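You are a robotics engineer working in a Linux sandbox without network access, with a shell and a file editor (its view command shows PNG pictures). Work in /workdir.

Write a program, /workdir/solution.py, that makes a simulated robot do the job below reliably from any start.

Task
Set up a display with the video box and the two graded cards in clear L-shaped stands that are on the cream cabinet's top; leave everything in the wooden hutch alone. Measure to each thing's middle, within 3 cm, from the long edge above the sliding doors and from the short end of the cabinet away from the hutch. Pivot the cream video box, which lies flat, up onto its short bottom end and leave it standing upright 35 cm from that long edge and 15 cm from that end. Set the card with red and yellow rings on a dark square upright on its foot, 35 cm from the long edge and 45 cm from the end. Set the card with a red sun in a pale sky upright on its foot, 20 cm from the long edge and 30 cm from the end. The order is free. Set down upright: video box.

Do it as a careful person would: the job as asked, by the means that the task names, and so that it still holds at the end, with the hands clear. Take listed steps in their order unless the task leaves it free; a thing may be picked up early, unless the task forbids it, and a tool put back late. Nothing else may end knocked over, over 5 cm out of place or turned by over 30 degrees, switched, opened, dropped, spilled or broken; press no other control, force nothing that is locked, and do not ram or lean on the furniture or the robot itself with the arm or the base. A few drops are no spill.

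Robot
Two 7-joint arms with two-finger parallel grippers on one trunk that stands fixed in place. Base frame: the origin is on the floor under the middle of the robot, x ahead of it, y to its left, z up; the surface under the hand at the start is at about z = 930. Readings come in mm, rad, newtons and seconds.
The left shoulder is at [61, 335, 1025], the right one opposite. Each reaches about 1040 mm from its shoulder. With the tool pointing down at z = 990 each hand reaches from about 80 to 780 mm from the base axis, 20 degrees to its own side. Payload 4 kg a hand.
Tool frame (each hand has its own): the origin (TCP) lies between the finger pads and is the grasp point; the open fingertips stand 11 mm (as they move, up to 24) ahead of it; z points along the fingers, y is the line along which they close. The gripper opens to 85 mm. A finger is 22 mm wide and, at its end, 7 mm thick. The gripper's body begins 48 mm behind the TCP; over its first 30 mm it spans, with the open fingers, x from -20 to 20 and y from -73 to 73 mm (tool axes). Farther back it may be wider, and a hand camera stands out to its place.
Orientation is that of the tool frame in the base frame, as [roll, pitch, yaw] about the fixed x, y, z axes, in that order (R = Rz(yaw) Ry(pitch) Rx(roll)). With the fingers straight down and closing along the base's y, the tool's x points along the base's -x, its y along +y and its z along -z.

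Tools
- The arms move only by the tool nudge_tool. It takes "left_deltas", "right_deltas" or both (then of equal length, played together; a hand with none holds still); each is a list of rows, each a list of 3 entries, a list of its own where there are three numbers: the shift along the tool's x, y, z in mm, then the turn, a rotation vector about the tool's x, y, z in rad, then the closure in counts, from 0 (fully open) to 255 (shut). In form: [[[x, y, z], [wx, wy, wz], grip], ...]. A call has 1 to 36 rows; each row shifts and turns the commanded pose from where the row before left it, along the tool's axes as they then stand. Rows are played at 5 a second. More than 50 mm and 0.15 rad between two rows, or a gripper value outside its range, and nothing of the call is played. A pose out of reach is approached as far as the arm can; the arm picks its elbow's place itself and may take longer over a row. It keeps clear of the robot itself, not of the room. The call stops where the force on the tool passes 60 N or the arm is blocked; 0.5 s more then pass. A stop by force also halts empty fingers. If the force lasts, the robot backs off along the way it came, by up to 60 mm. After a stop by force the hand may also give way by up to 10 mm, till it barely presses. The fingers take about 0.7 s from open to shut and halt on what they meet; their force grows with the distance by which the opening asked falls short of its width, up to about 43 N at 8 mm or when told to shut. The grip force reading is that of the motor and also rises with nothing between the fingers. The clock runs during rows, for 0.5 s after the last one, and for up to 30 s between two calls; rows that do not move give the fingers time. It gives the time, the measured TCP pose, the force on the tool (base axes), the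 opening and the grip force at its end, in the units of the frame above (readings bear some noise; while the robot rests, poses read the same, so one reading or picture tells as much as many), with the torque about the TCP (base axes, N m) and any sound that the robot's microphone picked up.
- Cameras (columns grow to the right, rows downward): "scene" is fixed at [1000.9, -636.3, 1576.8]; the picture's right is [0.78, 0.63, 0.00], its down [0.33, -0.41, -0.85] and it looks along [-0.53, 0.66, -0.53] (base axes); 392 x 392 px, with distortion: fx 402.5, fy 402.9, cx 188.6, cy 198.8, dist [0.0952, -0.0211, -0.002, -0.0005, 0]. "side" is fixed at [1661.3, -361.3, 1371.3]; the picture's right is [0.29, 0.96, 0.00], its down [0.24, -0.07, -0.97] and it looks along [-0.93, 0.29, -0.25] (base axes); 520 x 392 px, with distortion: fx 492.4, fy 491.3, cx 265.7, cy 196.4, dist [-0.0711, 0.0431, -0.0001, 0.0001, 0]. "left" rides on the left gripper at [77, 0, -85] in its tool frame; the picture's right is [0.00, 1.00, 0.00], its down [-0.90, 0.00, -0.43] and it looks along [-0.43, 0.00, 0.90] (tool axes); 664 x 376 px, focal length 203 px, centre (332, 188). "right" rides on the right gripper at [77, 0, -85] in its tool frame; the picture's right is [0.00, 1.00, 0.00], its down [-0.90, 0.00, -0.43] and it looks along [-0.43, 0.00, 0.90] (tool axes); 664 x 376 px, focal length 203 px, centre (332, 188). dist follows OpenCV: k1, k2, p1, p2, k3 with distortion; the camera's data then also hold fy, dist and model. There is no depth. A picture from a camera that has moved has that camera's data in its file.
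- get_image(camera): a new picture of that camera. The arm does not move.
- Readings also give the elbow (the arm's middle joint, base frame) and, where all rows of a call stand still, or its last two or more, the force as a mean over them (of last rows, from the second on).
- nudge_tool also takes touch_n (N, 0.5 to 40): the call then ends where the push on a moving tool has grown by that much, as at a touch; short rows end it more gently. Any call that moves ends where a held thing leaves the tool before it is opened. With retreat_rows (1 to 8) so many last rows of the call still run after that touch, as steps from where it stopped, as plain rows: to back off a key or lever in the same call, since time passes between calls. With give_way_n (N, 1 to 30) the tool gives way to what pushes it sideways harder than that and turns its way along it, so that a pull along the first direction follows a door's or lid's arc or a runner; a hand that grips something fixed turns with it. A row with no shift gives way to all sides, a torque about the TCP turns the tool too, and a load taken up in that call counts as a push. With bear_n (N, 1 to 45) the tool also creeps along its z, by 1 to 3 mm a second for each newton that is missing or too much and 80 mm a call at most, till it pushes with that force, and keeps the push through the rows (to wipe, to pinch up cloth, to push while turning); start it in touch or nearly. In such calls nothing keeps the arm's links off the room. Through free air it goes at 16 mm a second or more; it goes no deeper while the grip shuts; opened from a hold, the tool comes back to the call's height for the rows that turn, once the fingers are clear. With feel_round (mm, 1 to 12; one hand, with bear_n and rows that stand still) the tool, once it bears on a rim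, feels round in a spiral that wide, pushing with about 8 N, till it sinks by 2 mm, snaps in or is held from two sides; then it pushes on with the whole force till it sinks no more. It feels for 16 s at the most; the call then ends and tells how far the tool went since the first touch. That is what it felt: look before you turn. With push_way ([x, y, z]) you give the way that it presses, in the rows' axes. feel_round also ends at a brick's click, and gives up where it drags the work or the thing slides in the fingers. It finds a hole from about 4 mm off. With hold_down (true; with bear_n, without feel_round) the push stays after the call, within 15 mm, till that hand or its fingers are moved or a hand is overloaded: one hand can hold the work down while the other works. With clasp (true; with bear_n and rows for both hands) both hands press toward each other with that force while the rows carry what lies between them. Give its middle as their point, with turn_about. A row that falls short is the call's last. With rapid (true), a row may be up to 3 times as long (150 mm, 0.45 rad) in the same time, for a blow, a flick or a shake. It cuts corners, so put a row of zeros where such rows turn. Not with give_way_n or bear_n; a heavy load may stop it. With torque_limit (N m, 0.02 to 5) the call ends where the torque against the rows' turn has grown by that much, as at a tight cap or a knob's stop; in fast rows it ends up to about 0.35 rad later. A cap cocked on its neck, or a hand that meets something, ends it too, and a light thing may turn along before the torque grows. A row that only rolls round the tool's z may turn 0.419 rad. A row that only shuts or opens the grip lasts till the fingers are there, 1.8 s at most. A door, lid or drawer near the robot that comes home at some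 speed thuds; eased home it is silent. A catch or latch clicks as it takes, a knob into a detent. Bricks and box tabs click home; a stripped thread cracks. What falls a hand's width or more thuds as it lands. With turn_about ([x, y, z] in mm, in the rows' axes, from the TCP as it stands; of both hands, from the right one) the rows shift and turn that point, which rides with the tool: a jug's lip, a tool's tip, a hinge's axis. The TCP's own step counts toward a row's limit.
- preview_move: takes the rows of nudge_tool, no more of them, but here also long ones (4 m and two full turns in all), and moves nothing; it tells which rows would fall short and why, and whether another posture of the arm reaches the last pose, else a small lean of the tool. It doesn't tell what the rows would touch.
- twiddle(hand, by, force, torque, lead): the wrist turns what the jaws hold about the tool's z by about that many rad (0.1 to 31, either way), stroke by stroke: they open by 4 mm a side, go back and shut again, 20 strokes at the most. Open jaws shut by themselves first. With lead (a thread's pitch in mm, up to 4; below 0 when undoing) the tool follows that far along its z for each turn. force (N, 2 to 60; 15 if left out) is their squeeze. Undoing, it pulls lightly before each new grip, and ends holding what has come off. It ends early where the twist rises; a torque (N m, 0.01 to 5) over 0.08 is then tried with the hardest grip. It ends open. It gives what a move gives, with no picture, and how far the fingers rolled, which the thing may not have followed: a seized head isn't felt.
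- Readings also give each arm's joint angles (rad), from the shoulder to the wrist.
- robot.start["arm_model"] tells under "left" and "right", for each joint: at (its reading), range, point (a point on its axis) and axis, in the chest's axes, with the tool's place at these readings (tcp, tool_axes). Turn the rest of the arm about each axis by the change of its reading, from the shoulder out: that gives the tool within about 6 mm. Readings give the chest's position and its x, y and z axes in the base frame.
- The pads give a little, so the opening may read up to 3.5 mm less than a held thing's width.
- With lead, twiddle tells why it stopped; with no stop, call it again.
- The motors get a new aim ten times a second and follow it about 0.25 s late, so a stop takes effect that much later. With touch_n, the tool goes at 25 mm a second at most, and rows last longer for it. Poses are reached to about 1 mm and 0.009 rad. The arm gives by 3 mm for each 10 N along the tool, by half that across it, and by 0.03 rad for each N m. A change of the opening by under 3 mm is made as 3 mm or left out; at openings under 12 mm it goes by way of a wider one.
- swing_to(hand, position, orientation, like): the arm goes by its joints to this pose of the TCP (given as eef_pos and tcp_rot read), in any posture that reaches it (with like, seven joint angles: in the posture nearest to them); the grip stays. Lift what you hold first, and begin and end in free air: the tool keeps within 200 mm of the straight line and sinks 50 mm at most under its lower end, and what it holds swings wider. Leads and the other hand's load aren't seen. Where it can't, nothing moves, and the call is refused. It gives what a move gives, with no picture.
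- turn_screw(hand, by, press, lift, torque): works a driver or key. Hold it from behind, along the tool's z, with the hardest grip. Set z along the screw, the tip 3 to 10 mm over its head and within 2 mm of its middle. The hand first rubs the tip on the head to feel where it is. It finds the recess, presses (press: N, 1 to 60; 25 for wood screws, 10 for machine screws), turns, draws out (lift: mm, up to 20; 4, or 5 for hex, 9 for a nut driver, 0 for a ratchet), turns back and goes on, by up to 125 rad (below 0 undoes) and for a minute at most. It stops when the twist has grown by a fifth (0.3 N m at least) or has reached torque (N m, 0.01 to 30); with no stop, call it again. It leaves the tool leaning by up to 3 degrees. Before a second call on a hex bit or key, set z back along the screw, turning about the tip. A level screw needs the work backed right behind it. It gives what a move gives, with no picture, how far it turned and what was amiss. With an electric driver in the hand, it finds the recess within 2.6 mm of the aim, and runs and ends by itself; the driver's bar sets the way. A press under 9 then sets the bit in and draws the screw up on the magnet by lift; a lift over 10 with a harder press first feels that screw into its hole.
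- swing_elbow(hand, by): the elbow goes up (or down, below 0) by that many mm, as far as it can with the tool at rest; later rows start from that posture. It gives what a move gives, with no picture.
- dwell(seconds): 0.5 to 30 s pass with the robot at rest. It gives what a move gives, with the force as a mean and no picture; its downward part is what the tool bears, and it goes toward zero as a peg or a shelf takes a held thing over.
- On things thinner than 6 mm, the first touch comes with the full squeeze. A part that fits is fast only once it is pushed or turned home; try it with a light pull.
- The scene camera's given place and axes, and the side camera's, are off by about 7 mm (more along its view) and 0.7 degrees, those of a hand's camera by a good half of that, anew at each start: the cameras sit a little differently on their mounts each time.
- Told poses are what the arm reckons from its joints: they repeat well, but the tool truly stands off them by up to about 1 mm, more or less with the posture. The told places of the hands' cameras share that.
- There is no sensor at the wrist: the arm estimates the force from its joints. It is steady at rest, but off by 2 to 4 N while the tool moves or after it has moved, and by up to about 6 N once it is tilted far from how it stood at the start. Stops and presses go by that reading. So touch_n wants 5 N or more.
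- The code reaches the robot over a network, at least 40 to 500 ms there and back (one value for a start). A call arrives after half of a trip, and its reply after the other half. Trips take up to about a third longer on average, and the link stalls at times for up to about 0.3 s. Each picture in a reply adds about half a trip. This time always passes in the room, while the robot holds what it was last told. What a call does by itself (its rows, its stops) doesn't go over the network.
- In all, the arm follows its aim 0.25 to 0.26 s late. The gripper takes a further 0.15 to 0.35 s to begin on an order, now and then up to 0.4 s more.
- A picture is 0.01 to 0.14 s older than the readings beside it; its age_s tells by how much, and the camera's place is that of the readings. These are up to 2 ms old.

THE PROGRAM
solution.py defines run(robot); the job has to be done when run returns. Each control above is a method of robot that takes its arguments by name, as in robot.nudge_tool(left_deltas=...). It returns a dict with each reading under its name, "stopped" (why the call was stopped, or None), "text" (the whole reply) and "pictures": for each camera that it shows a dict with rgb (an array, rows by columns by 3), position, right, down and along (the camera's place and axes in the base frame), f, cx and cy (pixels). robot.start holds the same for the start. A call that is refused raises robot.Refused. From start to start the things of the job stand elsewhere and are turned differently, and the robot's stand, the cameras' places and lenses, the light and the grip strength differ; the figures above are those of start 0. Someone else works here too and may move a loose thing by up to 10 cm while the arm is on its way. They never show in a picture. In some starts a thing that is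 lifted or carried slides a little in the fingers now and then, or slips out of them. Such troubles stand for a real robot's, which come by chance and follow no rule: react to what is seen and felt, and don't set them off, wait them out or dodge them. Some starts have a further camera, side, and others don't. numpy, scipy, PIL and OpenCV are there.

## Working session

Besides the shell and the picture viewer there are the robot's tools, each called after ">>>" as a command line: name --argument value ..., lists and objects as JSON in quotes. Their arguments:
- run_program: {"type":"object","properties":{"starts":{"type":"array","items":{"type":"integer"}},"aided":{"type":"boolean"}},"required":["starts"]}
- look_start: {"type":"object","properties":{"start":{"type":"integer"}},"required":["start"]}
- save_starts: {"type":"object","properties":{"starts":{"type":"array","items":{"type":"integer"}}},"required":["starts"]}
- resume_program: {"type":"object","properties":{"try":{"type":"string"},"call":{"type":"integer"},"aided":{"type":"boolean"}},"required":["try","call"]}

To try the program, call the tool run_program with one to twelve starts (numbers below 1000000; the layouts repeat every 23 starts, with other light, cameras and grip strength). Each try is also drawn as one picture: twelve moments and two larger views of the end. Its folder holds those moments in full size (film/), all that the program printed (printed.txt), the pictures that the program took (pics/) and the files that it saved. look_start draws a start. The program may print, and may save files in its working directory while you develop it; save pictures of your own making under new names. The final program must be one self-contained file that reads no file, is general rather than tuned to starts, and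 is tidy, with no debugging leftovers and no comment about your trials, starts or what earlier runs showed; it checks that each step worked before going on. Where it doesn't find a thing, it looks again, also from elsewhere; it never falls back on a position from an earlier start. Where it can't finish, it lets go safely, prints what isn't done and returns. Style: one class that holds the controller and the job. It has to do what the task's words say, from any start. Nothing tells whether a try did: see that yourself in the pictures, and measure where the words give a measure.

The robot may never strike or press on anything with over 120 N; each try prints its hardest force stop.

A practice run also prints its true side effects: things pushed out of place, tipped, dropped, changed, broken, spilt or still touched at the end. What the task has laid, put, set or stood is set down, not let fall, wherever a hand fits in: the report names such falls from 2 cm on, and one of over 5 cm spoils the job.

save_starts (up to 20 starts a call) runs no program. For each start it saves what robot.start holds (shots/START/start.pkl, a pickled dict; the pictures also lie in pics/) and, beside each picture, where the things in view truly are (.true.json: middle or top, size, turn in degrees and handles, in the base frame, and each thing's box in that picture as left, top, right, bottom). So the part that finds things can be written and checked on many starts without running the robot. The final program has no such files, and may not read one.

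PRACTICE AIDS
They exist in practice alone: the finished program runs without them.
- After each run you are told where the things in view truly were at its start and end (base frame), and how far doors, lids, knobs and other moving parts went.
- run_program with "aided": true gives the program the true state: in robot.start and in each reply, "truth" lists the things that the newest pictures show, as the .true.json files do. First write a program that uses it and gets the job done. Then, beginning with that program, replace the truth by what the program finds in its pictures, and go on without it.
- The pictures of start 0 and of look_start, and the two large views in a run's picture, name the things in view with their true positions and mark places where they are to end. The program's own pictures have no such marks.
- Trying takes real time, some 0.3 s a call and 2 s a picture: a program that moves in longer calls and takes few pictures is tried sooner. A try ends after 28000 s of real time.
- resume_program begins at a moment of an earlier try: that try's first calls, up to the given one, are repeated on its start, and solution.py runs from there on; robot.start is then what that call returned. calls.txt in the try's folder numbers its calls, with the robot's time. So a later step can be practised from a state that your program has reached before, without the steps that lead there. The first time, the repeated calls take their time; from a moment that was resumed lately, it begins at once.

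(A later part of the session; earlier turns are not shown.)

```bash
cd /workdir && cat src/c_see.py
```

```text
    # ---------------------------------------------------------------- seeing

    @staticmethod
    def prepare(camera, picture):
        """A picture as a view: its projection, and maps of its edges at three blurs.

        Each map holds the edges' direction (as a doubled angle, less that of their
        surroundings), the brightness in blue, and where the picture shows the room.
        """
        rgb = picture["rgb"]
        lens = np.array([[picture["f"], 0, picture["cx"] - 0.5],
                         [0, picture.get("fy", picture["f"]), picture["cy"] - 0.5], [0, 0, 1]])
        free = np.ones(rgb.shape[:2], np.float32)
        if "dist" in picture:
            rgb, free = (cv2.undistort(image, lens, np.array(picture["dist"])) for image in (rgb, free))
        if camera in HANDS:   # the hand's own fingers
            rows, columns = np.indices(free.shape)
            aside = np.abs(columns - picture["cx"])
            free *= (rows < 214) | ((aside < 58) & (rows < 318)) | ((aside > 150) & (rows < 272))
        free = cv2.erode(np.floor(free), np.ones((5, 5)), borderValue=0)

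        def blur(image, sigma):
            return cv2.GaussianBlur(image, (0, 0), sigma)

        logs = np.log(blur(np.float32(rgb), 0.8) + 20)
        opposed = logs @ np.float32([[1 / 3, 1, 2], [1 / 3, 1, -2], [1 / 3, -2, 0]])
        gx, gy = (cv2.Sobel(opposed, -1, k, 1 - k) / 8 for k in (1, 0))
        power = (gx * gx + gy * gy).sum(2)
        weight = free / (power + 9 * np.percentile(power, 15) + 3.6e-5)
        edges = np.dstack([(gy * gy - gx * gx).sum(2), -2 * (gx * gy).sum(2)]) * weight[..., None]
        maps = [np.float32(np.dstack([blur(edges, fine) - blur(edges, wide), blur(logs[..., 2], 1.2), free]))
                for fine, wide in ((4, 12), (2, 6), (0.8, 6))]
        return {"place": np.array(picture["position"]), "maps": maps,
                "matrix": lens @ np.array([picture["right"], picture["down"], picture["along"]])}

    def look(self, camera):
        return self.prepare(camera, self.robot.get_image(camera=camera)["pictures"][camera])

    @staticmethod
    def project(view, poses, points, normals):
        """Columns and rows (poses, points) of a thing's points, and how squarely each is seen."""
        offset = poses[:, :3, 3] - view["place"]
        spin = np.float32(view["matrix"] @ poses[:, :3, :3]).transpose(1, 0, 2)
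        x, y, z = spin @ points.T + np.float32(view["matrix"] @ offset.T)[..., None]
        eye = np.float32(-np.einsum("ni,nij->nj", offset, poses[:, :3, :3]))
        facing = (eye @ normals.T - (normals * points).sum(1)) / np.linalg.norm(eye, axis=1, keepdims=True)
        facing += 1 - np.linalg.norm(normals, axis=1)
        z = np.maximum(z, 30)
        return x / z, y / z, np.clip(facing, 0, 1) * (z > 30)

    def edge_fit(self, edges, poses, views, level):
        """How well the pictures' edges run along a thing's edges at each pose."""
        total, weight = 0, 200
        for view in views:
            (u0, v0, facing), (u1, v1, _) = (self.project(view, poses, edges[:, k], edges[:, 2]) for k in (0, 1))
            found = cv2.remap(view["maps"][level], (u0 + u1) / 2, (v0 + v1) / 2, cv2.INTER_LINEAR)
            cosine, sine, _, free = cv2.split(found)
            du, dv = u1 - u0, v1 - v0
            length, seen = np.hypot(du, dv) + 1e-3, free * np.minimum(4 * facing, 1)
            total += (seen * (cosine * (du * du - dv * dv) + sine * 2 * du * dv) / length).sum(1)
            weight += (seen * length).sum(1)
        return total / weight

    def tone_fit(self, marks, poses, views):
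        """How well the pictures' pale and dark agree with a thing's marks at each pose."""
        total, weight = 0, 0.1
        for view in views:
            u, v, facing = self.project(view, poses, marks[:, :3], marks[:, 3:6])
            _, _, blue, free = cv2.split(cv2.remap(view["maps"][0], u, v, cv2.INTER_LINEAR))
            seen = np.floor(free + 0.01) * np.clip(facing - 0.12, 0, 0.5) * 4 / len(marks)
            amount = seen.sum(1) + 1e-6
            tone, blue = (a - ((a * seen).sum(1) / amount)[:, None] for a in (marks[:, 6], blue))
            tones, both, blues = ((seen * a).sum(1) / amount for a in (tone * tone, tone * blue, blue * blue))
            total += amount * both / np.sqrt(blues + 0.06 ** 2)
            weight += amount * np.sqrt(tones)
        return total / weight

    def match(self, name, poses, views, level=2):
        """Scores of the poses: about 0 on bare ground and 0.4 where the thing is."""
        edges, marks = LOOKS[name]
        edges = edges[::2] if level == 0 else edges
        return np.concatenate([self.edge_fit(edges, some, views, level) + self.tone_fit(marks, some, views) / 4
                               for some in np.array_split(poses, len(poses) // 1500 + 1)])

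    @staticmethod
    def peaks(spots, scores, count):
        """Indices of the best spots that differ from each other."""
        chosen, left = [], np.argsort(-scores)[:4000]
        while len(left) and len(chosen) < count:
            chosen.append(left[0])
            gap = spots[left] - spots[left[0]]
            left = left[(np.hypot(gap[:, 0], gap[:, 1]) > 15) | (np.abs(wrap(gap[:, 2])) > 0.3)]
        return chosen

    def search(self, name, views, spots, pitch, stance=UPRIGHT):
        """From a grid of spots, coarse to fine, the poses that match best and their scores."""
        scores = self.match(name, posed(spots) @ stance, views, 0)
        around = np.stack(combos([-1, 0, 1], [-1, 0, 1], [-1, 0, 1]), 1) * pitch
        for level, count, size in ((1, 40, 0.5), (2, 20, 0.25), (2, 20, 0.15), (2, 20, 0.08)):
            spots = spots[self.peaks(spots, scores, count)]
            for _ in range(2):
                near = spots[:, None] + around * size
                scores = self.match(name, posed(near.reshape(-1, 3)) @ stance, views, level).reshape(len(spots), -1)
                spots, scores = near[np.arange(len(spots)), scores.argmax(1)], scores.max(1)
        best = self.peaks(spots, scores, 20)
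        return posed(spots[best]) @ stance, scores[best]

    def find_cabinet(self, views):
        """Fit the cabinet anywhere in front of the robot."""
        middles = np.stack(combos(np.arange(380, 980, 14), np.arange(-380, 420, 14), np.arange(-6, 7) * 0.05), 1)
        self.corner = self.search(CABINET, views, middles, (14, 14, 0.05), shift(-DEPTH / 2, -FREE_LENGTH / 2))[0][0]

    def candidates(self, name, views):
        """Scores and poses at which the thing may be on the top."""
        across, along, yaw = combos(np.arange(0, DEPTH, 12), np.arange(10, FREE_LENGTH - 20, 12),
                                    np.radians(np.arange(0, 360, 15)))
        spots = np.c_[apply(self.corner, np.c_[across, along, 0 * along])[:, :2], yaw]
        found = []
        for stance in STANCES[name]:
            poses, scores = self.search(name, views, spots, (12, 12, 0.25), stance)
            sure = (scores > SURE) & (self.tone_fit(LOOKS[name][1], poses, views) > 0.25)
            found += zip(scores[sure], poses[sure])
        return found

    def overlap(self, name, pose, other, other_pose):
        if other == BOX:
            return self.overlap(other, other_pose, name, pose)
        return self.distance(apply(other_pose, [[0, 0, 5]]), self.shape(name, pose))[0] < 25

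    def find_things(self, views):
        """The poses that together explain the views best; no two things share a place."""
        teams = [(0.0, {})]
        for name in GOALS:
            options = self.candidates(name, views)
            teams += [(total + score, {**team, name: pose}) for total, team in teams for score, pose in options
                      if not any(self.overlap(name, pose, *member) for member in team.items())]
        return max(teams, key=lambda team: team[0])[1]

    def find_clutter(self, views):
        """Blocks round other things: places on the top that look dark from wherever they are seen."""
        pitch, rim = 5, 14
        across, along = np.arange(rim, DEPTH - rim, pitch), np.arange(rim, FREE_LENGTH + 160, pitch)
        lines, points = self.corner @ shift(x=across), np.float32(np.outer(along, [0, 1, 0]))
        known = self.hutch() + [block for name, pose in self.things.items() for block in self.shape(name, pose)]
        dark, count = np.zeros((2, len(across), len(along)))
        for view in views:
            u, v, facing = self.project(view, lines, points, 0 * points)
            _, _, blue, free = cv2.split(cv2.remap(view["maps"][0], u, v, cv2.INTER_LINEAR))
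            seen = (free * facing > 0.99) & ~self.hidden(apply(lines, points), view["place"], known, 12)
            if seen.any():
                dark += seen & (blue < np.median(blue[seen]) - 0.3)
                count += seen
        taken = (count >= np.where(along < FREE_LENGTH, 2, 1)) & (dark > 0.7 * count)
        taken = cv2.morphologyEx(np.uint8(taken), cv2.MORPH_OPEN, np.ones((4, 4)))
        blocks = []
        for outline in cv2.findContours(taken, cv2.RETR_EXTERNAL, cv2.CHAIN_APPROX_SIMPLE)[0]:
            (column, row), (length, width), angle = cv2.minAreaRect(outline * pitch)
            frame = self.corner @ shift(rim + row, rim + column) @ turn(Z, -np.radians(angle))
            blocks.append(self.solid(frame, (width + pitch, length + pitch, 85)))
        return blocks

    def survey(self):
        """Look over the top from several places and find all that is on it; False without a cabinet.

        Until the things are found, the arms keep above the height that any of them could have.
        """
        views, rough = [], []
        if self.corner is None:
            rough = [self.prepare(camera, picture) for camera, picture in self.state["pictures"].items()]
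            self.find_cabinet(rough)
            self.clutter = [self.cover(SLAB_SIZE[2] + 5)]
        for hand in HANDS[::-1]:
            self.travel(hand, self.rest[hand])
            views.append(self.look(hand))
            if rough:
                self.find_cabinet(rough + views)
                self.clutter = [self.cover(SLAB_SIZE[2] + 5)]
        if self.match(CABINET, self.corner[None], views + rough)[0] < SURE:
            return False
        self.clutter = [self.cover(BOX_SIZE[2] + 5)]
        for tour in (VIEWS, MORE_VIEWS):
            for hand, place, target in tour:
                if self.aim(hand, *apply(self.corner, [place, target])):
                    views.append(self.look(hand))
            self.find_cabinet(views)
            self.things = self.find_things(views)
            if len(self.things) == len(GOALS):
                break
        self.clutter = self.find_clutter(views)
        return True

    def cover(self, height):
        return self.block(self.corner, (0, 0, 0), (DEPTH, FREE_LENGTH + 160, height))

    def whereabouts(self, name, views):
        """The thing's best score where it is believed to be, and its best score and pose farther off."""
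        believed = self.things[name]
        spot = np.r_[self.middle(name, believed)[:2], heading(believed)]
        stance, reach = np.linalg.inv(posed(spot)) @ believed, np.arange(-112, 113, 8)
        close = spot + np.stack(combos(*[np.arange(-10, 11, 2.5)] * 2, np.arange(-2, 3) * 0.05), 1)
        here = self.match(name, posed(close) @ stance, views).max()
        checked = np.array([spot[:2]] + self.checked[name])
        spots = spot + np.stack(combos(reach, reach, np.arange(-3, 4) * 0.2), 1)
        for pose, score in zip(*self.search(name, views, spots, (8, 8, 0.2), stance)):
            if (np.linalg.norm(checked - self.middle(name, pose)[:2], axis=1).min() > 20
                    and not any(self.overlap(name, pose, *other) for other in self.things.items() if other[0] != name)):
                return here, score, pose
        return here, 0.0, believed

    def confirm(self, name):
        """Look from both hands: is this thing where it is believed to be, and has none gone elsewhere?"""
        views, unchanged = [self.look(hand) for hand in HANDS], True
        for other in self.things:
            here, elsewhere, pose = self.whereabouts(other, views)
            if elsewhere > max(here + 0.1, 0.18):
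                self.clutter = self.clutter + self.shape(other, pose)   # kept off until the next survey
                self.checked[other].append(self.middle(other, pose)[:2])
                unchanged = False
            elif other == name and here < 0.09:
                unchanged = False
        return unchanged
```

```bash
cd /workdir && cat src/b_motion.py
```

```text
class DisplayJob:
    """The controller of both arms, and the job that it does with them."""

    def __init__(self, robot):
        self.robot = robot
        self.state = dict(robot.start)
        self.random = np.random.default_rng(0)
        self.arms = {hand: self.read_arm(hand) for hand in HANDS}
        self.grip = dict.fromkeys(HANDS, 0)
        self.corner = None    # frame at the corner from which the goals are measured
        self.things = {}      # name -> pose, for what has been seen
        self.clutter = []     # blocks round whatever else stands on the top
        self.checked = {name: [] for name in GOALS}   # places that have already raised a doubt
        self.rest = {hand: self.rest_posture(hand) for hand in HANDS}

    # ---------------------------------------------------------------- arm model

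    def read_arm(self, hand):
        model = self.state["arm_model"][hand]
        chest = shift(*self.state["chest position"])
        chest[:3, :3] = np.array(self.state["chest axes"]).T
        tool = shift(*model["tcp"])
        tool[:3, :3] = Rotation.from_matrix(np.array(model["tool_axes"]).T).as_matrix()
        low, high = np.array(model["range"]).T
        low[3] += 0.2   # the elbow is never stretched straight
        return {"at": np.array(model["at"]), "low": low, "high": high, "tool": chest @ tool,
                "point": apply(chest, model["point"]),
                "axis": unit(np.array(model["axis"]) @ chest[:3, :3].T)}

    def forward(self, hand, q):
        """Tool poses, joint points and joint axes for postures (n, 7)."""
        arm = self.arms[hand]
        spin, offset = np.tile(np.eye(3), (len(q), 1, 1)), np.zeros((len(q), 3))
        points, axes = [], []
        for point, axis, angle in zip(arm["point"], arm["axis"], (q - arm["at"]).T):
            points.append(spin @ point + offset)
            axes.append(spin @ axis)
            skew, angle = np.cross(np.eye(3), axis), angle[:, None, None]
            spin = spin @ (np.eye(3) + np.sin(angle) * skew + (1 - np.cos(angle)) * (skew @ skew))
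            offset = points[-1] - spin @ point
        moved = shift(*offset.T)
        moved[:, :3, :3] = spin
        return moved @ arm["tool"], np.stack(points, 1), np.stack(axes, 1)

    def inverse(self, hand, targets, q, rounds, margin=0.0):
        """Postures for the targets by least joint motion from q, and their errors in mm."""
        arm, lever = self.arms[hand], 300.0
        low, high = arm["low"] + margin, arm["high"] - margin
        for done in range(rounds + 1):
            tool, points, axes = self.forward(hand, q)
            spin = targets[..., :3, :3] @ np.swapaxes(tool[:, :3, :3], 1, 2)
            sine = (spin[:, [2, 0, 1], [1, 2, 0]] - spin[:, [1, 2, 0], [2, 0, 1]]) / 2
            angle = np.arctan2(np.linalg.norm(sine, axis=1), (np.trace(spin, 0, 1, 2) - 1) / 2)
            error = np.c_[(targets[..., :3, 3] - tool[:, :3, 3]) / lever, unit(sine) * angle[:, None]]
            if done == rounds:
                return q, np.linalg.norm(error, axis=1) * lever
            effect = np.concatenate([np.cross(axes, tool[:, None, :3, 3] - points) / lever, axes], 2)
            pull = (effect @ error[..., None])[..., 0]
            effect[((q >= high) & (pull > 0)) | ((q <= low) & (pull < 0))] = 0
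            normal = np.swapaxes(effect, 1, 2) @ effect + 1e-3 * np.eye(6)
            step = (effect @ np.linalg.solve(normal, error[..., None]))[..., 0]
            step /= np.maximum(1, np.abs(step).max(1, keepdims=True) / 0.4)
            q = np.clip(q + step, low, high)

    def postures(self, hand, targets, tries):
        """Assorted postures that reach the targets, and the index of the target of each."""
        wrists = apply(targets, [[0, 0, -310]])[:, 0]
        span = np.linalg.norm(wrists - self.arms[hand]["point"][1], axis=1)
        index = np.repeat(np.flatnonzero((span > 250) & (span < 732)), tries)
        seeds = self.random.uniform([-1.6, 0.0, -1.4, 0.6, -2.0, -1.5, -2.8],
                                    [1.6, 1.2, 1.4, 2.0, 2.0, 1.9, 2.8], (len(index), 7))
        q, error = self.inverse(hand, targets[index], seeds, 25, margin=0.13)
        return q[error < 1], index[error < 1]

    def rest_posture(self, hand):
        """The hand drawn back over its own shoulder, from where its camera watches the top."""
        target = pointing((170, 330 if hand == "left" else -330, 1300), (600, 0, TOP))
        return self.inverse(hand, target, np.array([[1.2, -0.8, 0.1, 1.8, 0.4, 1.4, 2.6]]), 40, 0.2)[0][0]

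    # ---------------------------------------------------------------- clearance

    @staticmethod
    def block(frame, low, high, radius=0.0):
        """A box between two corners in a frame, grown by a radius."""
        low, high = np.array(low, float), np.array(high, float)
        return frame @ shift(*(low + high) / 2), (high - low) / 2, radius

    @classmethod
    def rod(cls, start, end, radius):
        along = np.subtract(end, start)
        frame = (shift(*start) @ turn(Z, np.arctan2(along[1], along[0]))
                 @ turn(Y, np.arctan2(np.hypot(*along[:2]), along[2])))
        return cls.block(frame, (0, 0, 0), (0, 0, np.linalg.norm(along)), radius)

    @classmethod
    def solid(cls, frame, size):
        """A block of this size that stands on the origin of the frame."""
        return cls.block(frame, (-size[0] / 2, -size[1] / 2, 0), (size[0] / 2, size[1] / 2, size[2]))

    @classmethod
    def shape(cls, name, pose):
        if name == BOX:
            return [cls.solid(pose, BOX_SIZE)]
        return [cls.solid(pose @ SLAB, SLAB_SIZE), cls.solid(pose, FOOT_SIZE)]

    @staticmethod
    def distance(points, blocks):
        """Distance from each point to the nearest block."""
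        flat = points.reshape(-1, 3)
        nearest = np.full(len(flat), 1e4)
        for frame, half, radius in blocks:
            beyond = np.maximum(np.abs((flat - frame[:3, 3]) @ frame[:3, :3]) - half, 0)
            nearest = np.minimum(nearest, np.sqrt(np.einsum("ij,ij->i", beyond, beyond)) - radius)
        return nearest.reshape(points.shape[:-1])

    @staticmethod
    def hidden(points, eye, blocks, margin):
        """Which points have one of the blocks, grown by a margin, between them and the eye."""
        behind = np.zeros(points.shape[:-1], bool)
        for frame, half, radius in blocks:
            start, way = (points - frame[:3, 3]) @ frame[:3, :3], (eye - points) @ frame[:3, :3] + 1e-6
            crossings = np.sort([(side * (half + radius + margin) - start) / way for side in (-1, 1)], 0)
            behind |= np.maximum(crossings[0].max(-1), 0) < np.minimum(crossings[1].min(-1), 1)
        return behind

    def hutch(self):
        return [self.block(self.corner, (60, FREE_LENGTH, 0), (270, 2000, 900), 5),
                self.block(self.corner, (60, FREE_LENGTH + 20, 0), (390, 2000, 900), 5)]

    def loose_blocks(self, without=None):
        return self.clutter + [block for name, pose in self.things.items() if name != without
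                               for block in self.shape(name, pose)]

    def obstacles(self, hand, without=None, other_q=None):
        """All that this arm must keep off; the other arm is taken to be at rest."""
        other = HANDS[1 - HANDS.index(hand)]
        tool, points, _ = self.forward(other, (self.rest[other] if other_q is None else other_q)[None])
        base, shoulder, _, elbow, _, wrist, _ = points[0]
        blocks = [self.block(np.eye(4), (-140, -460, 0), (150, 460, 740)),       # platform
                  self.rod((-60, 0, 740), (-60, 0, 1500), 25),                   # mast
                  self.block(np.eye(4), (-110, -120, 1460), (0, 120, 1580)),     # head
                  self.block(np.eye(4), (-900, -900, 0), (-330, 900, 2000)),     # the room behind
                  self.rod(base * [1, 1, 0], shoulder, 55), self.rod(shoulder, elbow, 55),
                  self.rod(elbow, wrist, 55), self.rod(wrist, apply(tool[0], [[0, 0, -60]])[0], 100)]
        cabinet = self.block(self.corner, (0, 0, -TOP), (DEPTH, 2000, 0))
        return blocks + [cabinet] + self.hutch() + self.loose_blocks(without)

    def slack(self, hand, q, blocks, opening=85.0):
        """Room in mm that the postures leave beyond the safety margins of the arm's parts."""
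        tool, points, _ = self.forward(hand, q)
        pad, tip = opening / 2 + 5, 23 - 12 * (opening / 85) ** 2
        # Balls round the hand: x, y, z, radius with margin, and how much a free mm counts there.
        parts = [(0, 0, -80, 42, 2), (-8, 0, -108, 56, 2), (86, 0, -102, 36, 1), (55, 0, -118, 28, 1),
                 (0, 0, -155, 52, 1), (0, 0, -200, 54, 1), (0, 0, -250, 60, 1)]
        for side in (-1, 1):
            parts += [(0, side * pad, tip - 11, 11, 4), (0, side * pad, tip - 28, 13, 3),
                      (0, side * (pad + 9), tip - 52, 23, 2), (0, side * 54, -75, 29, 2),
                      (58, side * 25, -160, 35, 1)]
        parts = np.array(parts, float)
        share = np.array([0.25, 0.5, 0.75, 1.0])[:, None]
        shoulder, elbow, wrist = (points[:, None, joint] for joint in (1, 3, 5))
        centres = np.concatenate([shoulder + share * (elbow - shoulder), elbow + share * (wrist - elbow),
                                  apply(tool, parts[:, :3])], 1)
        radii = np.r_[70, 70, 75, 82, 72, 68, 66, 66, parts[:, 3]]
        room = ((self.distance(centres, blocks) - radii) * np.r_[np.ones(8), parts[:, 4]]).min(1)
        base, joint = self.arms[hand]["point"][:2]
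        column = self.distance(centres[:, 6:], [self.rod(base * [1, 1, 0], joint, 55)]) - radii[6:]
        upper = np.linalg.norm(centres[:, 8:, None] - centres[:, None, :3], axis=3) - radii[8:, None] - 60
        return np.minimum(room, np.minimum(column.min(1), upper.min((1, 2))))

    def strain(self, hand, q, blocks, opening=85.0):
        """How awkward the postures are: 0 if roomy, infinite if too tight to use."""
        arm = self.arms[hand]
        play = np.minimum(q - arm["low"], arm["high"] - q).min(1)
        room = self.slack(hand, q, blocks, opening)
        cost = 8 * np.clip(0.3 - play, 0, None) + np.clip(1 - room / 30, 0, None) ** 2 * 3
        return np.where((play < 0.07) | (room < 0), np.inf, cost)

    def rehearse(self, hand, q, paths, blocks, opening=85.0):
        """Follow tool paths (n, k, 4, 4) as the arm would: last postures and worst strains."""
        q, worst = q.copy(), np.zeros(len(q))
        for step in range(paths.shape[1]):
            alive = np.flatnonzero(np.isfinite(worst))
            moved, error = self.inverse(hand, paths[alive, step], q[alive], 3)
            lost = (error > 1.5) | (np.abs(moved - q[alive]).max(1, initial=0) > 0.6)
            cost = np.where(lost, np.inf, self.strain(hand, moved, blocks, opening))
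            q[alive], worst[alive] = moved, np.maximum(worst[alive], cost)
        return q, worst

    # ---------------------------------------------------------------- moving

    def tool(self, hand):
        pose = shift(*self.state[hand + "_eef_pos"])
        pose[:3, :3] = Rotation.from_euler("xyz", self.state[hand + "_tcp_rot"]).as_matrix()
        return pose

    def joints(self, hand):
        return np.array(self.state[hand + "_joint angles"])

    def width(self, hand):
        return self.state[hand + "_grip_width"]

    def rows(self, hand, poses, stride):
        """Rows that lead the tool through the poses, at most stride mm at a time."""
        rows, now = [], self.tool(hand)
        for pose in poses:
            gap = np.linalg.inv(now) @ pose
            spin = Rotation.from_matrix(gap[:3, :3]).as_rotvec()
            count = int(max(np.linalg.norm(gap[:3, 3]) / stride, np.linalg.norm(spin) * 250 / stride)) + 1
            for done in range(count):
                step = Rotation.from_rotvec(-spin * done / count).apply(gap[:3, 3] / count)
                rows.append([step.tolist(), (spin / count).tolist(), self.grip[hand]])
            now = pose
        return rows

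    def follow(self, hand, poses, stride=20.0, **options):
        """Move the tool through the poses; False if it was stopped or fell short."""
        poses = list(poses)
        while poses:
            count = len(poses)
            while count > 1 and len(self.rows(hand, poses[:count], stride)) > 36:
                count -= 1
            rows = self.rows(hand, poses[:count], stride)
            self.state.update(self.robot.nudge_tool(**{hand + "_deltas": rows[:36]}, **options))
            if self.state["stopped"]:
                return False
            if len(rows) <= 36:
                if np.linalg.norm(self.tool(hand)[:3, 3] - poses[count - 1][:3, 3]) > 12:
                    return False
                poses = poses[count:]
        return True

    def jaws(self, hand, *openings):
        """Bring the fingers to these openings, one after the other."""
        counts = [int(np.clip(round((85.5 - opening) / 0.336), 0, 255)) for opening in openings]
        rows = [[[0, 0, 0], [0, 0, 0], count] for count in counts + counts[-1:]]
        self.grip[hand] = counts[-1]
        self.state.update(self.robot.nudge_tool(**{hand + "_deltas": rows}))

    def route(self, hand, goal):
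        """A clear way in joint space from the present posture to the goal, or None."""
        other = HANDS[1 - HANDS.index(hand)]
        start, arm = self.joints(hand), self.arms[hand]
        blocks = self.obstacles(hand, other_q=self.joints(other))
        ends = np.array([start, goal])
        at_ends = self.slack(hand, ends, blocks)

        def free(a, b):
            q = np.linspace(a, b, int(np.abs(b - a).max() / 0.04) + 2)
            away = np.abs(q[:, None] - ends).max(2)
            wanted = np.minimum(35, (at_ends - 2 + 40 * away).min(1))
            return (self.slack(hand, q, blocks) >= wanted).all()

        trees = [[[start]], [[goal]]]   # each branch is a whole way from its root
        way = [start, goal] if free(start, goal) else None
        for attempt in range(1500):
            if way:
                break
            aim = self.random.permutation(np.array([start, goal, self.rest[hand]]))[:2]
            aim = aim[0] + self.random.random() * (aim[1] - aim[0]) + self.random.normal(0, 0.5, 7)
            aim = np.clip(aim, arm["low"] + 0.15, arm["high"] - 0.15)
            grown, opposite = trees[attempt % 2], trees[1 - attempt % 2]
            branch = min(grown, key=lambda known: np.linalg.norm(known[-1] - aim))
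            aim = branch[-1] + (aim - branch[-1]) * min(1, 0.8 / np.linalg.norm(aim - branch[-1]))
            if free(branch[-1], aim):
                grown.append(branch + [aim])
                partner = min(opposite, key=lambda known: np.linalg.norm(known[-1] - aim))
                if free(aim, partner[-1]):
                    way = (grown[-1] + partner[::-1])[::1 - 2 * (attempt % 2)]
        if not way:
            return None
        short = [0]
        while short[-1] < len(way) - 1:
            later = (k for k in range(len(way) - 1, short[-1] + 1, -1) if free(way[short[-1]], way[k]))
            short.append(next(later, short[-1] + 1))
        return [way[k] for k in short]

    def travel(self, hand, goal):
        """Take the empty hand to a posture in short swings along a checked way."""
        for _ in range(4):
            if np.abs(self.joints(hand) - goal).max() < 0.03:
                return True
            way = self.route(hand, goal)
            if way is None:
                return False
            hops = [q for a, b in zip(way, way[1:])
                    for q in np.linspace(a, b, int(np.abs(b - a).max() / 0.8) + 2)[1:]]
            for q in hops:
                pose = self.forward(hand, q[None])[0][0]
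                try:
                    self.state.update(self.robot.swing_to(
                        hand=hand, position=pose[:3, 3].tolist(), like=q.tolist(),
                        orientation=Rotation.from_matrix(pose[:3, :3]).as_euler("xyz").tolist()))
                except self.robot.Refused:
                    break
                if self.state["stopped"] or np.abs(self.joints(hand) - q).max() > 0.2:
                    break
            else:
                return True
        return False

    def bring(self, hand, goal):
        """Draw the other arm back, then take this one to the posture."""
        other = HANDS[1 - HANDS.index(hand)]
        return self.travel(other, self.rest[other]) and self.travel(hand, goal)

    def effort(self, hand, q):
        """Cost of getting to the postures and back to rest."""
        return 0.1 * (np.linalg.norm(q - self.joints(hand), axis=1) + np.linalg.norm(q - self.rest[hand], axis=1))

    def aim(self, hand, place, target):
        """Take a hand's camera near a place and point it at a target, the fingers out of the way."""
        places = place + self.random.normal(0, 1, (120, 3)) * np.linspace(5, 60, 120)[:, None]
        roll = self.random.choice([0, np.pi], len(places)) + self.random.normal(0, 0.5, len(places))
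        q, k = self.postures(hand, pointing(places, target, roll), 5)
        cost = (self.strain(hand, q, self.obstacles(hand)) + 2 * self.effort(hand, q)
                + np.linalg.norm(places - place, axis=1)[k] / 50 + np.abs(np.sin(roll[k])))
        return any(self.bring(hand, q[n]) for n in self.cheapest(cost, 3))
```

```bash
cd /workdir && cat src/d_plan.py src/e_job.py
```

```text
    # ---------------------------------------------------------------- planning

    @staticmethod
    def lies_flat(pose):
        return pose[2, 2] < 0.7

    @staticmethod
    def middle(name, pose):
        return apply(pose, [[0, 0, BOX_SIZE[2] / 2 if name == BOX else 0]])[0]

    @staticmethod
    def cheapest(costs, count):
        """Indices of the lowest finite costs."""
        return np.argsort(costs)[:min(count, np.isfinite(costs).sum())]

    @staticmethod
    def easiest(plans):
        return min(filter(None, plans), key=lambda plan: plan["cost"], default=None)

    def on_top(self, points):
        """Base-frame points as distances from the long edge and from the end."""
        return apply(np.linalg.inv(self.corner), points)[..., :2]

    def footroom(self, name, spots):
        """Room round a standing thing at spots (..., 2), however it is turned."""
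        heights = np.array([5.0, 70.0, 130.0]) + TOP
        points = np.stack(np.broadcast_arrays(spots[..., :1], spots[..., 1:], heights), -1)
        return self.distance(points, self.loose_blocks(name)).min(-1) - (55 if name == BOX else 47)

    def lanes(self, name, start, end):
        """Ways (k, 2) across the top that keep a carried thing off the others, best first."""
        across, along = combos(np.arange(40, DEPTH - 30, 30), np.arange(40, FREE_LENGTH - 80, 30))
        vias = np.r_[[(start + end) / 2], apply(self.corner, np.c_[across, along, 0 * along])[:, :2]]
        share = np.linspace(0, 1, 9)[1:, None]
        ways = np.concatenate([start + share * (vias[:, None] - start),
                               vias[:, None] + share * (end - vias[:, None])], 1)
        room = self.footroom(name, ways)
        length = np.linalg.norm(vias - start, axis=1) + np.linalg.norm(vias - end, axis=1)
        cost = length + 0.2 * (np.clip(40 - room, 0, None) ** 2).sum(1)
        cost[room.min(1) < min(10, self.footroom(name, start) - 1)] = np.inf
        chosen = []
        for index in np.argsort(cost):
            if np.isfinite(cost[index]) and all(np.linalg.norm(vias[index] - vias[k]) > 120 for k in chosen):
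                chosen.append(index)
        return ways[chosen[:3]]

    @staticmethod
    def upper_grasps(name, tilt, roll):
        """Tool poses in a standing thing's frame that pinch its faces, tilted in their plane."""
        frame, (width, _, height) = UPRIGHT if name == BOX else SLAB, SIZES[name]
        aside = (width / 2 - 22) * np.clip(tilt / 0.9, -1, 1)
        return frame @ shift(aside, 0, height - 28) @ turn(Y, np.pi + tilt) @ turn(Z, roll)

    def plan_lane(self, hand, name, lane, skews):
        """The easiest grasp with which a hand takes a standing thing along a lane, or None."""
        pose, blocks = self.things[name], self.obstacles(hand, without=name)
        skew, tilt, roll = combos(skews, np.radians(np.arange(-75, 76, 15)), [0, np.pi])
        holds = self.upper_grasps(name, tilt, roll)
        pinch = apply(pose, holds[:, :3, 3]).T
        turned = shift(*pinch) @ turn(Z, skew) @ shift(*-pinch) @ pose
        grasps = turned @ holds
        q, k = self.postures(hand, grasps, 24 // len(skews))
        hover, cost = self.rehearse(hand, q, grasps[k, None] @ BACKING, blocks)
        liking = self.effort(hand, hover) + 3 * np.abs(skew[k]) + 0.8 * tilt[k] ** 2
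        n, swivel = combos(self.cheapest(cost + liking, 70), np.radians(np.arange(-120, 121, 20)))
        yaws = heading(turned[k[n]])[:, None] + swivel[:, None] * np.linspace(0, 1, len(lane) + 1)[1:]
        path = shift(*lane.T, TOP) @ turn(Z, yaws) @ holds[k[n], None]
        path = shift(z=LIFT) @ np.concatenate([grasps[k[n], None], path], 1)
        last, carrying = self.rehearse(hand, q[n], path, blocks, SIZES[name][1])
        leaving = self.rehearse(hand, last, shift(z=-LIFT) @ path[:, -1:] @ BACKING, blocks)[1]
        total = np.max([cost[n], carrying, leaving], 0) + liking[n] + 0.4 * np.abs(swivel)
        drift = 20 * skew ** 2 * np.minimum(np.abs(tilt) / 0.9, 1)   # how far a card slides off as it turns
        for m in self.cheapest(total, 1):
            return {"do": self.carry, "name": name, "cost": total[m], "hand": hand, "hover": hover[n[m]],
                    "approach": grasps[k[n[m]]] @ BACKING[::-1], "path": path[m], "hold": holds[k[n[m]]],
                    "drift": drift[k[n[m]]]}
        return None

    def plan_carry(self, name, spot):
        """The easiest grasp and way that take a standing thing to a spot, or None.

        A card too far off to be met squarely is taken with the fingers askew: it turns on
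        its foot as they shut.
        """
        if self.footroom(name, spot) < 12:
            return None
        lanes, best = self.lanes(name, self.things[name][:2, 3], spot), None
        for skews in SKEWS[:1] if name == BOX else SKEWS:
            for lane in lanes:
                best = self.easiest([best] + [self.plan_lane(hand, name, lane, skews) for hand in HANDS])
                if best and best["cost"] < 2.5 + 3 * max(skews):
                    return best
        return best

    def sweeps_clear(self, boxes):
        """Which ways (..., k, 4, 4) of the box keep it off the other things."""
        rim = apply(boxes, np.c_[tuple(combos([-52, 0, 52], [-13, 13], [0, 60, 120, 190]))])
        return self.distance(rim, self.loose_blocks(BOX)).min((-2, -1)) > 8

    def plan_pivot(self):
        """A grasp on the flat box's overhanging end and a way to tip it up on its far edge.

        Where the arm cannot follow otherwise, that edge also slides along the top.
        """
        flip = UPRIGHT if self.things[BOX][2, 1] > 0 else BACK
        pose, (_, thickness, length) = self.things[BOX] @ flip, BOX_SIZE
        tilt, aside, roll = combos(np.radians(np.arange(-60, 61, 10)), [-30.0, 0.0, 30.0], [0, np.pi])
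        grasps = shift(aside, 0, length) @ turn(Y, np.pi + tilt) @ turn(Z, roll)
        corners = self.on_top(apply(pose @ grasps, [[-11, 0, 23], [11, 0, 23]]))[..., 0].max(1)
        inward = self.corner[:3, 0] @ -pose[:3, 2]
        depth = np.minimum((-5 - corners) / max(inward, 0.1), 14)
        usable = (depth > -1) & (inward > 0.6) & (np.abs(aside) + 23 * np.abs(np.sin(tilt)) < 48)
        grasps, tilt, aside = (shift(z=-depth) @ grasps)[usable], tilt[usable], aside[usable]
        share = np.linspace(0, 1, 16)
        tipped = shift(y=-thickness / 2) @ turn(X, -np.pi / 2 * share) @ shift(y=thickness / 2)
        sunk = shift(z=-3 * np.sin(np.pi / 2 * share))   # keeps the edge bearing on the top
        clear = shift(z=depth[usable] + 24) @ grasps
        away = np.concatenate([pose @ grasps[:, None], pose @ tipped[:8] @ clear[:, None]], 1)
        plans = []
        for hand in HANDS:
            blocks = self.obstacles(hand, without=BOX)
            q, k = self.postures(hand, away[:, 0], 16)
            hover, cost = self.rehearse(hand, q, away[k], blocks)
            liking = self.effort(hand, hover) + 0.01 * np.abs(aside[k]) + 0.1 * (14 - depth[usable][k])
            n, slide, swivel = combos(self.cheapest(cost + liking, 150), [0.0, 60.0],
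                                      np.radians([-60, -30, 0, 20, 40, 60, 80]))
            boxes = sunk @ pose @ shift(z=slide[:, None] * share ** 2) @ turn(Y, swivel[:, None] * share ** 2) @ tipped
            path = boxes @ grasps[k[n], None]
            last, tipping = self.rehearse(hand, q[n], path, blocks, thickness)
            leaving = self.rehearse(hand, last, path[:, -1:] @ BACKING, blocks)[1]
            total = np.max([cost[n], tipping, leaving], 0) + liking[n] + slide / 50 + 0.5 * np.abs(swivel)
            total[~self.sweeps_clear(boxes)] = np.inf
            for m in self.cheapest(total, 1):
                plans.append({"do": self.pivot, "name": BOX, "cost": total[m], "hand": hand,
                              "hover": hover[n[m]], "approach": away[k[n[m]], ::-1],
                              "path": path[m], "hold": flip @ grasps[k[n[m]]]})
        return self.easiest(plans)

    def plan_push(self, overhang):
        """A way for two fingertips to push the flat box lengthwise till its top end overhangs so far."""
        pose, length = self.things[BOX], BOX_SIZE[2]
        inward = self.corner[:3, 0] @ -pose[:3, 2]
        travel = (overhang + self.on_top(apply(pose, [[0, 0, length]]))[0, 0]) / max(inward, 0.1)
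        end, onward = (0, 1) if travel > 0 else (length, -1)
        moves = shift(*np.outer(pose[:3, 2], np.linspace(-20 * onward, travel, 8)))
        if inward < 0.6 or abs(travel) < 6 or not self.sweeps_clear(moves[2:] @ pose):
            return None
        lean, roll = combos([-0.3, 0.0, 0.3], [0, np.pi])
        contact = posed(np.r_[apply(pose, [[0, 0, end - 12 * onward]])[0, :2], heading(pose)])
        tools = contact @ shift(z=9) @ turn(X, lean) @ turn(Z, roll + np.pi / 2) @ turn(Y, np.pi) @ shift(z=-20)
        raised = shift(z=np.linspace(HOVER, 0, 4))
        ways = np.concatenate([raised @ moves[0] @ tools[:, None], moves[1:] @ tools[:, None],
                               raised[::-1] @ shift(*-12 * onward * pose[:3, 2]) @ moves[-1] @ tools[:, None]], 1)
        plans = []
        for hand in HANDS:
            q, k = self.postures(hand, ways[:, 0], 24)
            cost = self.rehearse(hand, q, ways[k], self.obstacles(hand, without=BOX), 50)[1]
            cost += self.effort(hand, q) + np.abs(lean[k])
            for m in self.cheapest(cost, 1):
                plans.append({"do": self.push, "name": BOX, "cost": cost[m], "hand": hand, "hover": q[m],
                              "approach": ways[k[m], :4], "path": ways[k[m], 4:-4], "leave": ways[k[m], -4:],
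                              "result": moves[-1] @ pose})
        return self.easiest(plans)

    # ---------------------------------------------------------------- handling

    def holds(self, hand, name):
        thickness = SIZES[name][1]
        return thickness - 4.5 < self.width(hand) < thickness + 5 and self.state[hand + "_finger_force"] > 8

    def approach(self, plan, opening=85):
        """Bring the open fingers up to a thing, looking again on the way; back off if in doubt."""
        hand, name, poses = plan["hand"], plan["name"], plan["approach"]
        if not (self.bring(hand, plan["hover"]) and self.confirm(name)):
            return False
        self.jaws(hand, opening)
        if (self.follow(hand, poses[:-1], 15) and self.confirm(name)
                and self.follow(hand, poses[-1:], 6, touch_n=12) and self.confirm(name)):
            return True
        self.retreat(plan)
        return False

    def go_back(self, hand, poses):
        """Go back along the poses from the nearest of them."""
        nearest = np.argmin(np.linalg.norm(poses[:, :3, 3] - self.tool(hand)[:3, 3], axis=1))
        self.follow(hand, poses[nearest::-1], 12)

    def retreat(self, plan):
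        self.jaws(plan["hand"], 85)
        self.go_back(plan["hand"], plan["approach"])

    def take(self, plan):
        """Shut the fingers in stages, so that the thing lines up between them; back off if it is missed."""
        hand, name = plan["hand"], plan["name"]
        self.jaws(hand, *([45, 32, 17] if name == BOX else [45, 28, 18, 0]))
        if self.holds(hand, name):
            return True
        self.retreat(plan)
        return False

    def take_afresh(self, plan):
        """Draw back a card that has slid off to the fingertips, and take it with the whole pads."""
        hand, grasp = plan["hand"], plan["approach"][-1]
        self.follow(hand, [shift(*-plan["drift"] * unit(grasp[:2, 2])) @ grasp], 6)
        self.jaws(hand, 14, 45)
        self.follow(hand, [grasp], 6, touch_n=12)
        return self.take(plan)

    def set_down(self, hand, height):
        """Lower the tool to this height, or until it has twice felt the top bear what it holds."""
        stops = [np.inf]
        for _ in range(4):
            pose = self.tool(hand)
            pose[2, 3] = min(height, pose[2, 3])
            if self.follow(hand, [pose], 2.5, touch_n=10) or stops[-1] - self.tool(hand)[2, 3] < 2:
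                return
            stops.append(self.tool(hand)[2, 3])

    def let_go(self, plan):
        """Ease the grip so that the thing settles between the fingers, then open and back away."""
        hand = plan["hand"]
        pose = self.tool(hand) @ np.linalg.inv(plan["hold"])
        self.things[plan["name"]] = posed(np.r_[pose[:2, 3], heading(pose)])
        self.jaws(hand, *np.minimum(self.width(hand) + np.array([7, 15, 85]), 85))
        return self.follow(hand, [self.tool(hand) @ shift(z=-HOVER)], 15)

    def carry(self, plan):
        """Move a standing thing as planned; True once it is seen standing where it was put."""
        hand, name = plan["hand"], plan["name"]
        if not (self.approach(plan) and self.take(plan) and (plan["drift"] < 10 or self.take_afresh(plan))):
            return False
        done = self.follow(hand, plan["path"], 10) and self.holds(hand, name)
        if self.holds(hand, name):
            self.set_down(hand, plan["approach"][-1][2, 3] - 2)
        return self.let_go(plan) and done and self.confirm(name)

    def pivot(self, plan):
        """Tip the flat box up on its bottom edge; True once it is seen standing."""
        hand, path = plan["hand"], plan["path"]
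        if not (self.approach(plan) and self.take(plan)):
            return False
        self.follow(hand, path, 12)
        if not self.holds(hand, BOX):
            self.let_go(plan)
            return False
        if (self.tool(hand) @ np.linalg.inv(plan["hold"]))[2, 2] < np.cos(0.1):   # held up: lay it down again
            self.go_back(hand, path)
            self.retreat(plan)
            return False
        self.set_down(hand, path[-1][2, 3] - 15)
        return self.let_go(plan) and self.confirm(BOX)

    def push(self, plan):
        """Push the flat box as planned, and survey the top anew."""
        hand = plan["hand"]
        if not self.approach(plan, opening=50):
            return False
        done = self.follow(hand, plan["path"], 6, touch_n=15)
        self.follow(hand, self.tool(hand) @ np.linalg.inv(plan["path"][-1]) @ plan["leave"], 15)
        self.jaws(hand, 85)
        return done and self.survey()

    # ---------------------------------------------------------------- the job

    def goal(self, name):
        return apply(self.corner, [[*GOALS[name], 0]])[0, :2]

    def placed(self, name):
        pose = self.things.get(name)
        return (pose is not None and not self.lies_flat(pose)
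                and np.linalg.norm(pose[:2, 3] - self.goal(name)) < 18)

    def missing(self):
        return [name for name in GOALS if not self.placed(name)]

    def spare_spots(self, name):
        """Roomy places to put a thing for the time being, away from where the others belong."""
        across, along = combos(np.arange(70, DEPTH - 100, 40), np.arange(70, FREE_LENGTH - 130, 40))
        spots = apply(self.corner, np.c_[across, along, 0 * along])[:, :2]
        taken = np.array([self.goal(other) for other in GOALS if other != name] + [self.things[name][:2, 3]])
        spots = spots[(self.footroom(name, spots) > 50) & (np.linalg.norm(spots[:, None] - taken, axis=2).min(1) > 110)]
        detour = np.linalg.norm(spots - taken[-1], axis=1) + np.linalg.norm(spots - self.goal(name), axis=1)
        return spots[self.peaks(np.c_[spots / 7, 0 * detour], -detour, 4)]

    def plan_move(self, name):
        """The next move that takes a thing toward its goal, or None."""
        if not self.lies_flat(self.things[name]):
            return self.plan_carry(name, self.goal(name))
        pushes = filter(None, map(self.plan_push, OVERHANGS))
        return self.plan_pivot() or next(
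            (push for push in pushes if self.suppose(BOX, push["result"], self.plan_pivot)), None)

    def suppose(self, name, pose, planner, *arguments):
        """What the planner would find if this thing had this pose."""
        things, self.things = self.things, {**self.things, name: pose}
        plan, self.things = planner(*arguments), things
        return plan

    def plan_room(self, name):
        """A move that lets a thing get to its goal: another is put aside, or it is itself put down anew."""
        standing = [other for other, pose in self.things.items() if not self.lies_flat(pose)]
        for other in sorted(standing, key=lambda other: other == name):
            if other == name or self.suppose(other, shift(z=-TOP), self.plan_move, name):
                for plan in filter(None, (self.plan_carry(other, spot) for spot in self.spare_spots(other))):
                    result = shift(z=-LIFT) @ plan["path"][-1] @ np.linalg.inv(plan["hold"])
                    if self.suppose(other, result, self.plan_move, name):
                        return plan
        return None

    def step(self):
        """Do the next move that can be planned, far things first; False if there is none or it went wrong."""
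        names = sorted((name for name in self.missing() if name in self.things),
                       key=lambda name: (name != BOX, -self.things[name][0, 3]))
        for name in names:
            plan = self.plan_move(name)
            if plan:
                return plan["do"](plan)
        for name in names:
            plan = self.plan_room(name)
            if plan:
                plan = plan["do"](plan) and self.plan_move(name)
                return bool(plan) and plan["do"](plan)
        return False

    def work(self):
        """Survey and work by turns, until a survey shows everything in its place."""
        for _ in range(8):
            if not self.survey() or not self.missing():
                break
            for _ in range(8):
                if not self.missing() or not self.step():
                    break
        for hand in HANDS:
            self.travel(hand, self.rest[hand])
        for name in self.missing():
            print("Not done: the", name, "does not stand in its place.")


def run(robot):
    DisplayJob(robot).work()
```

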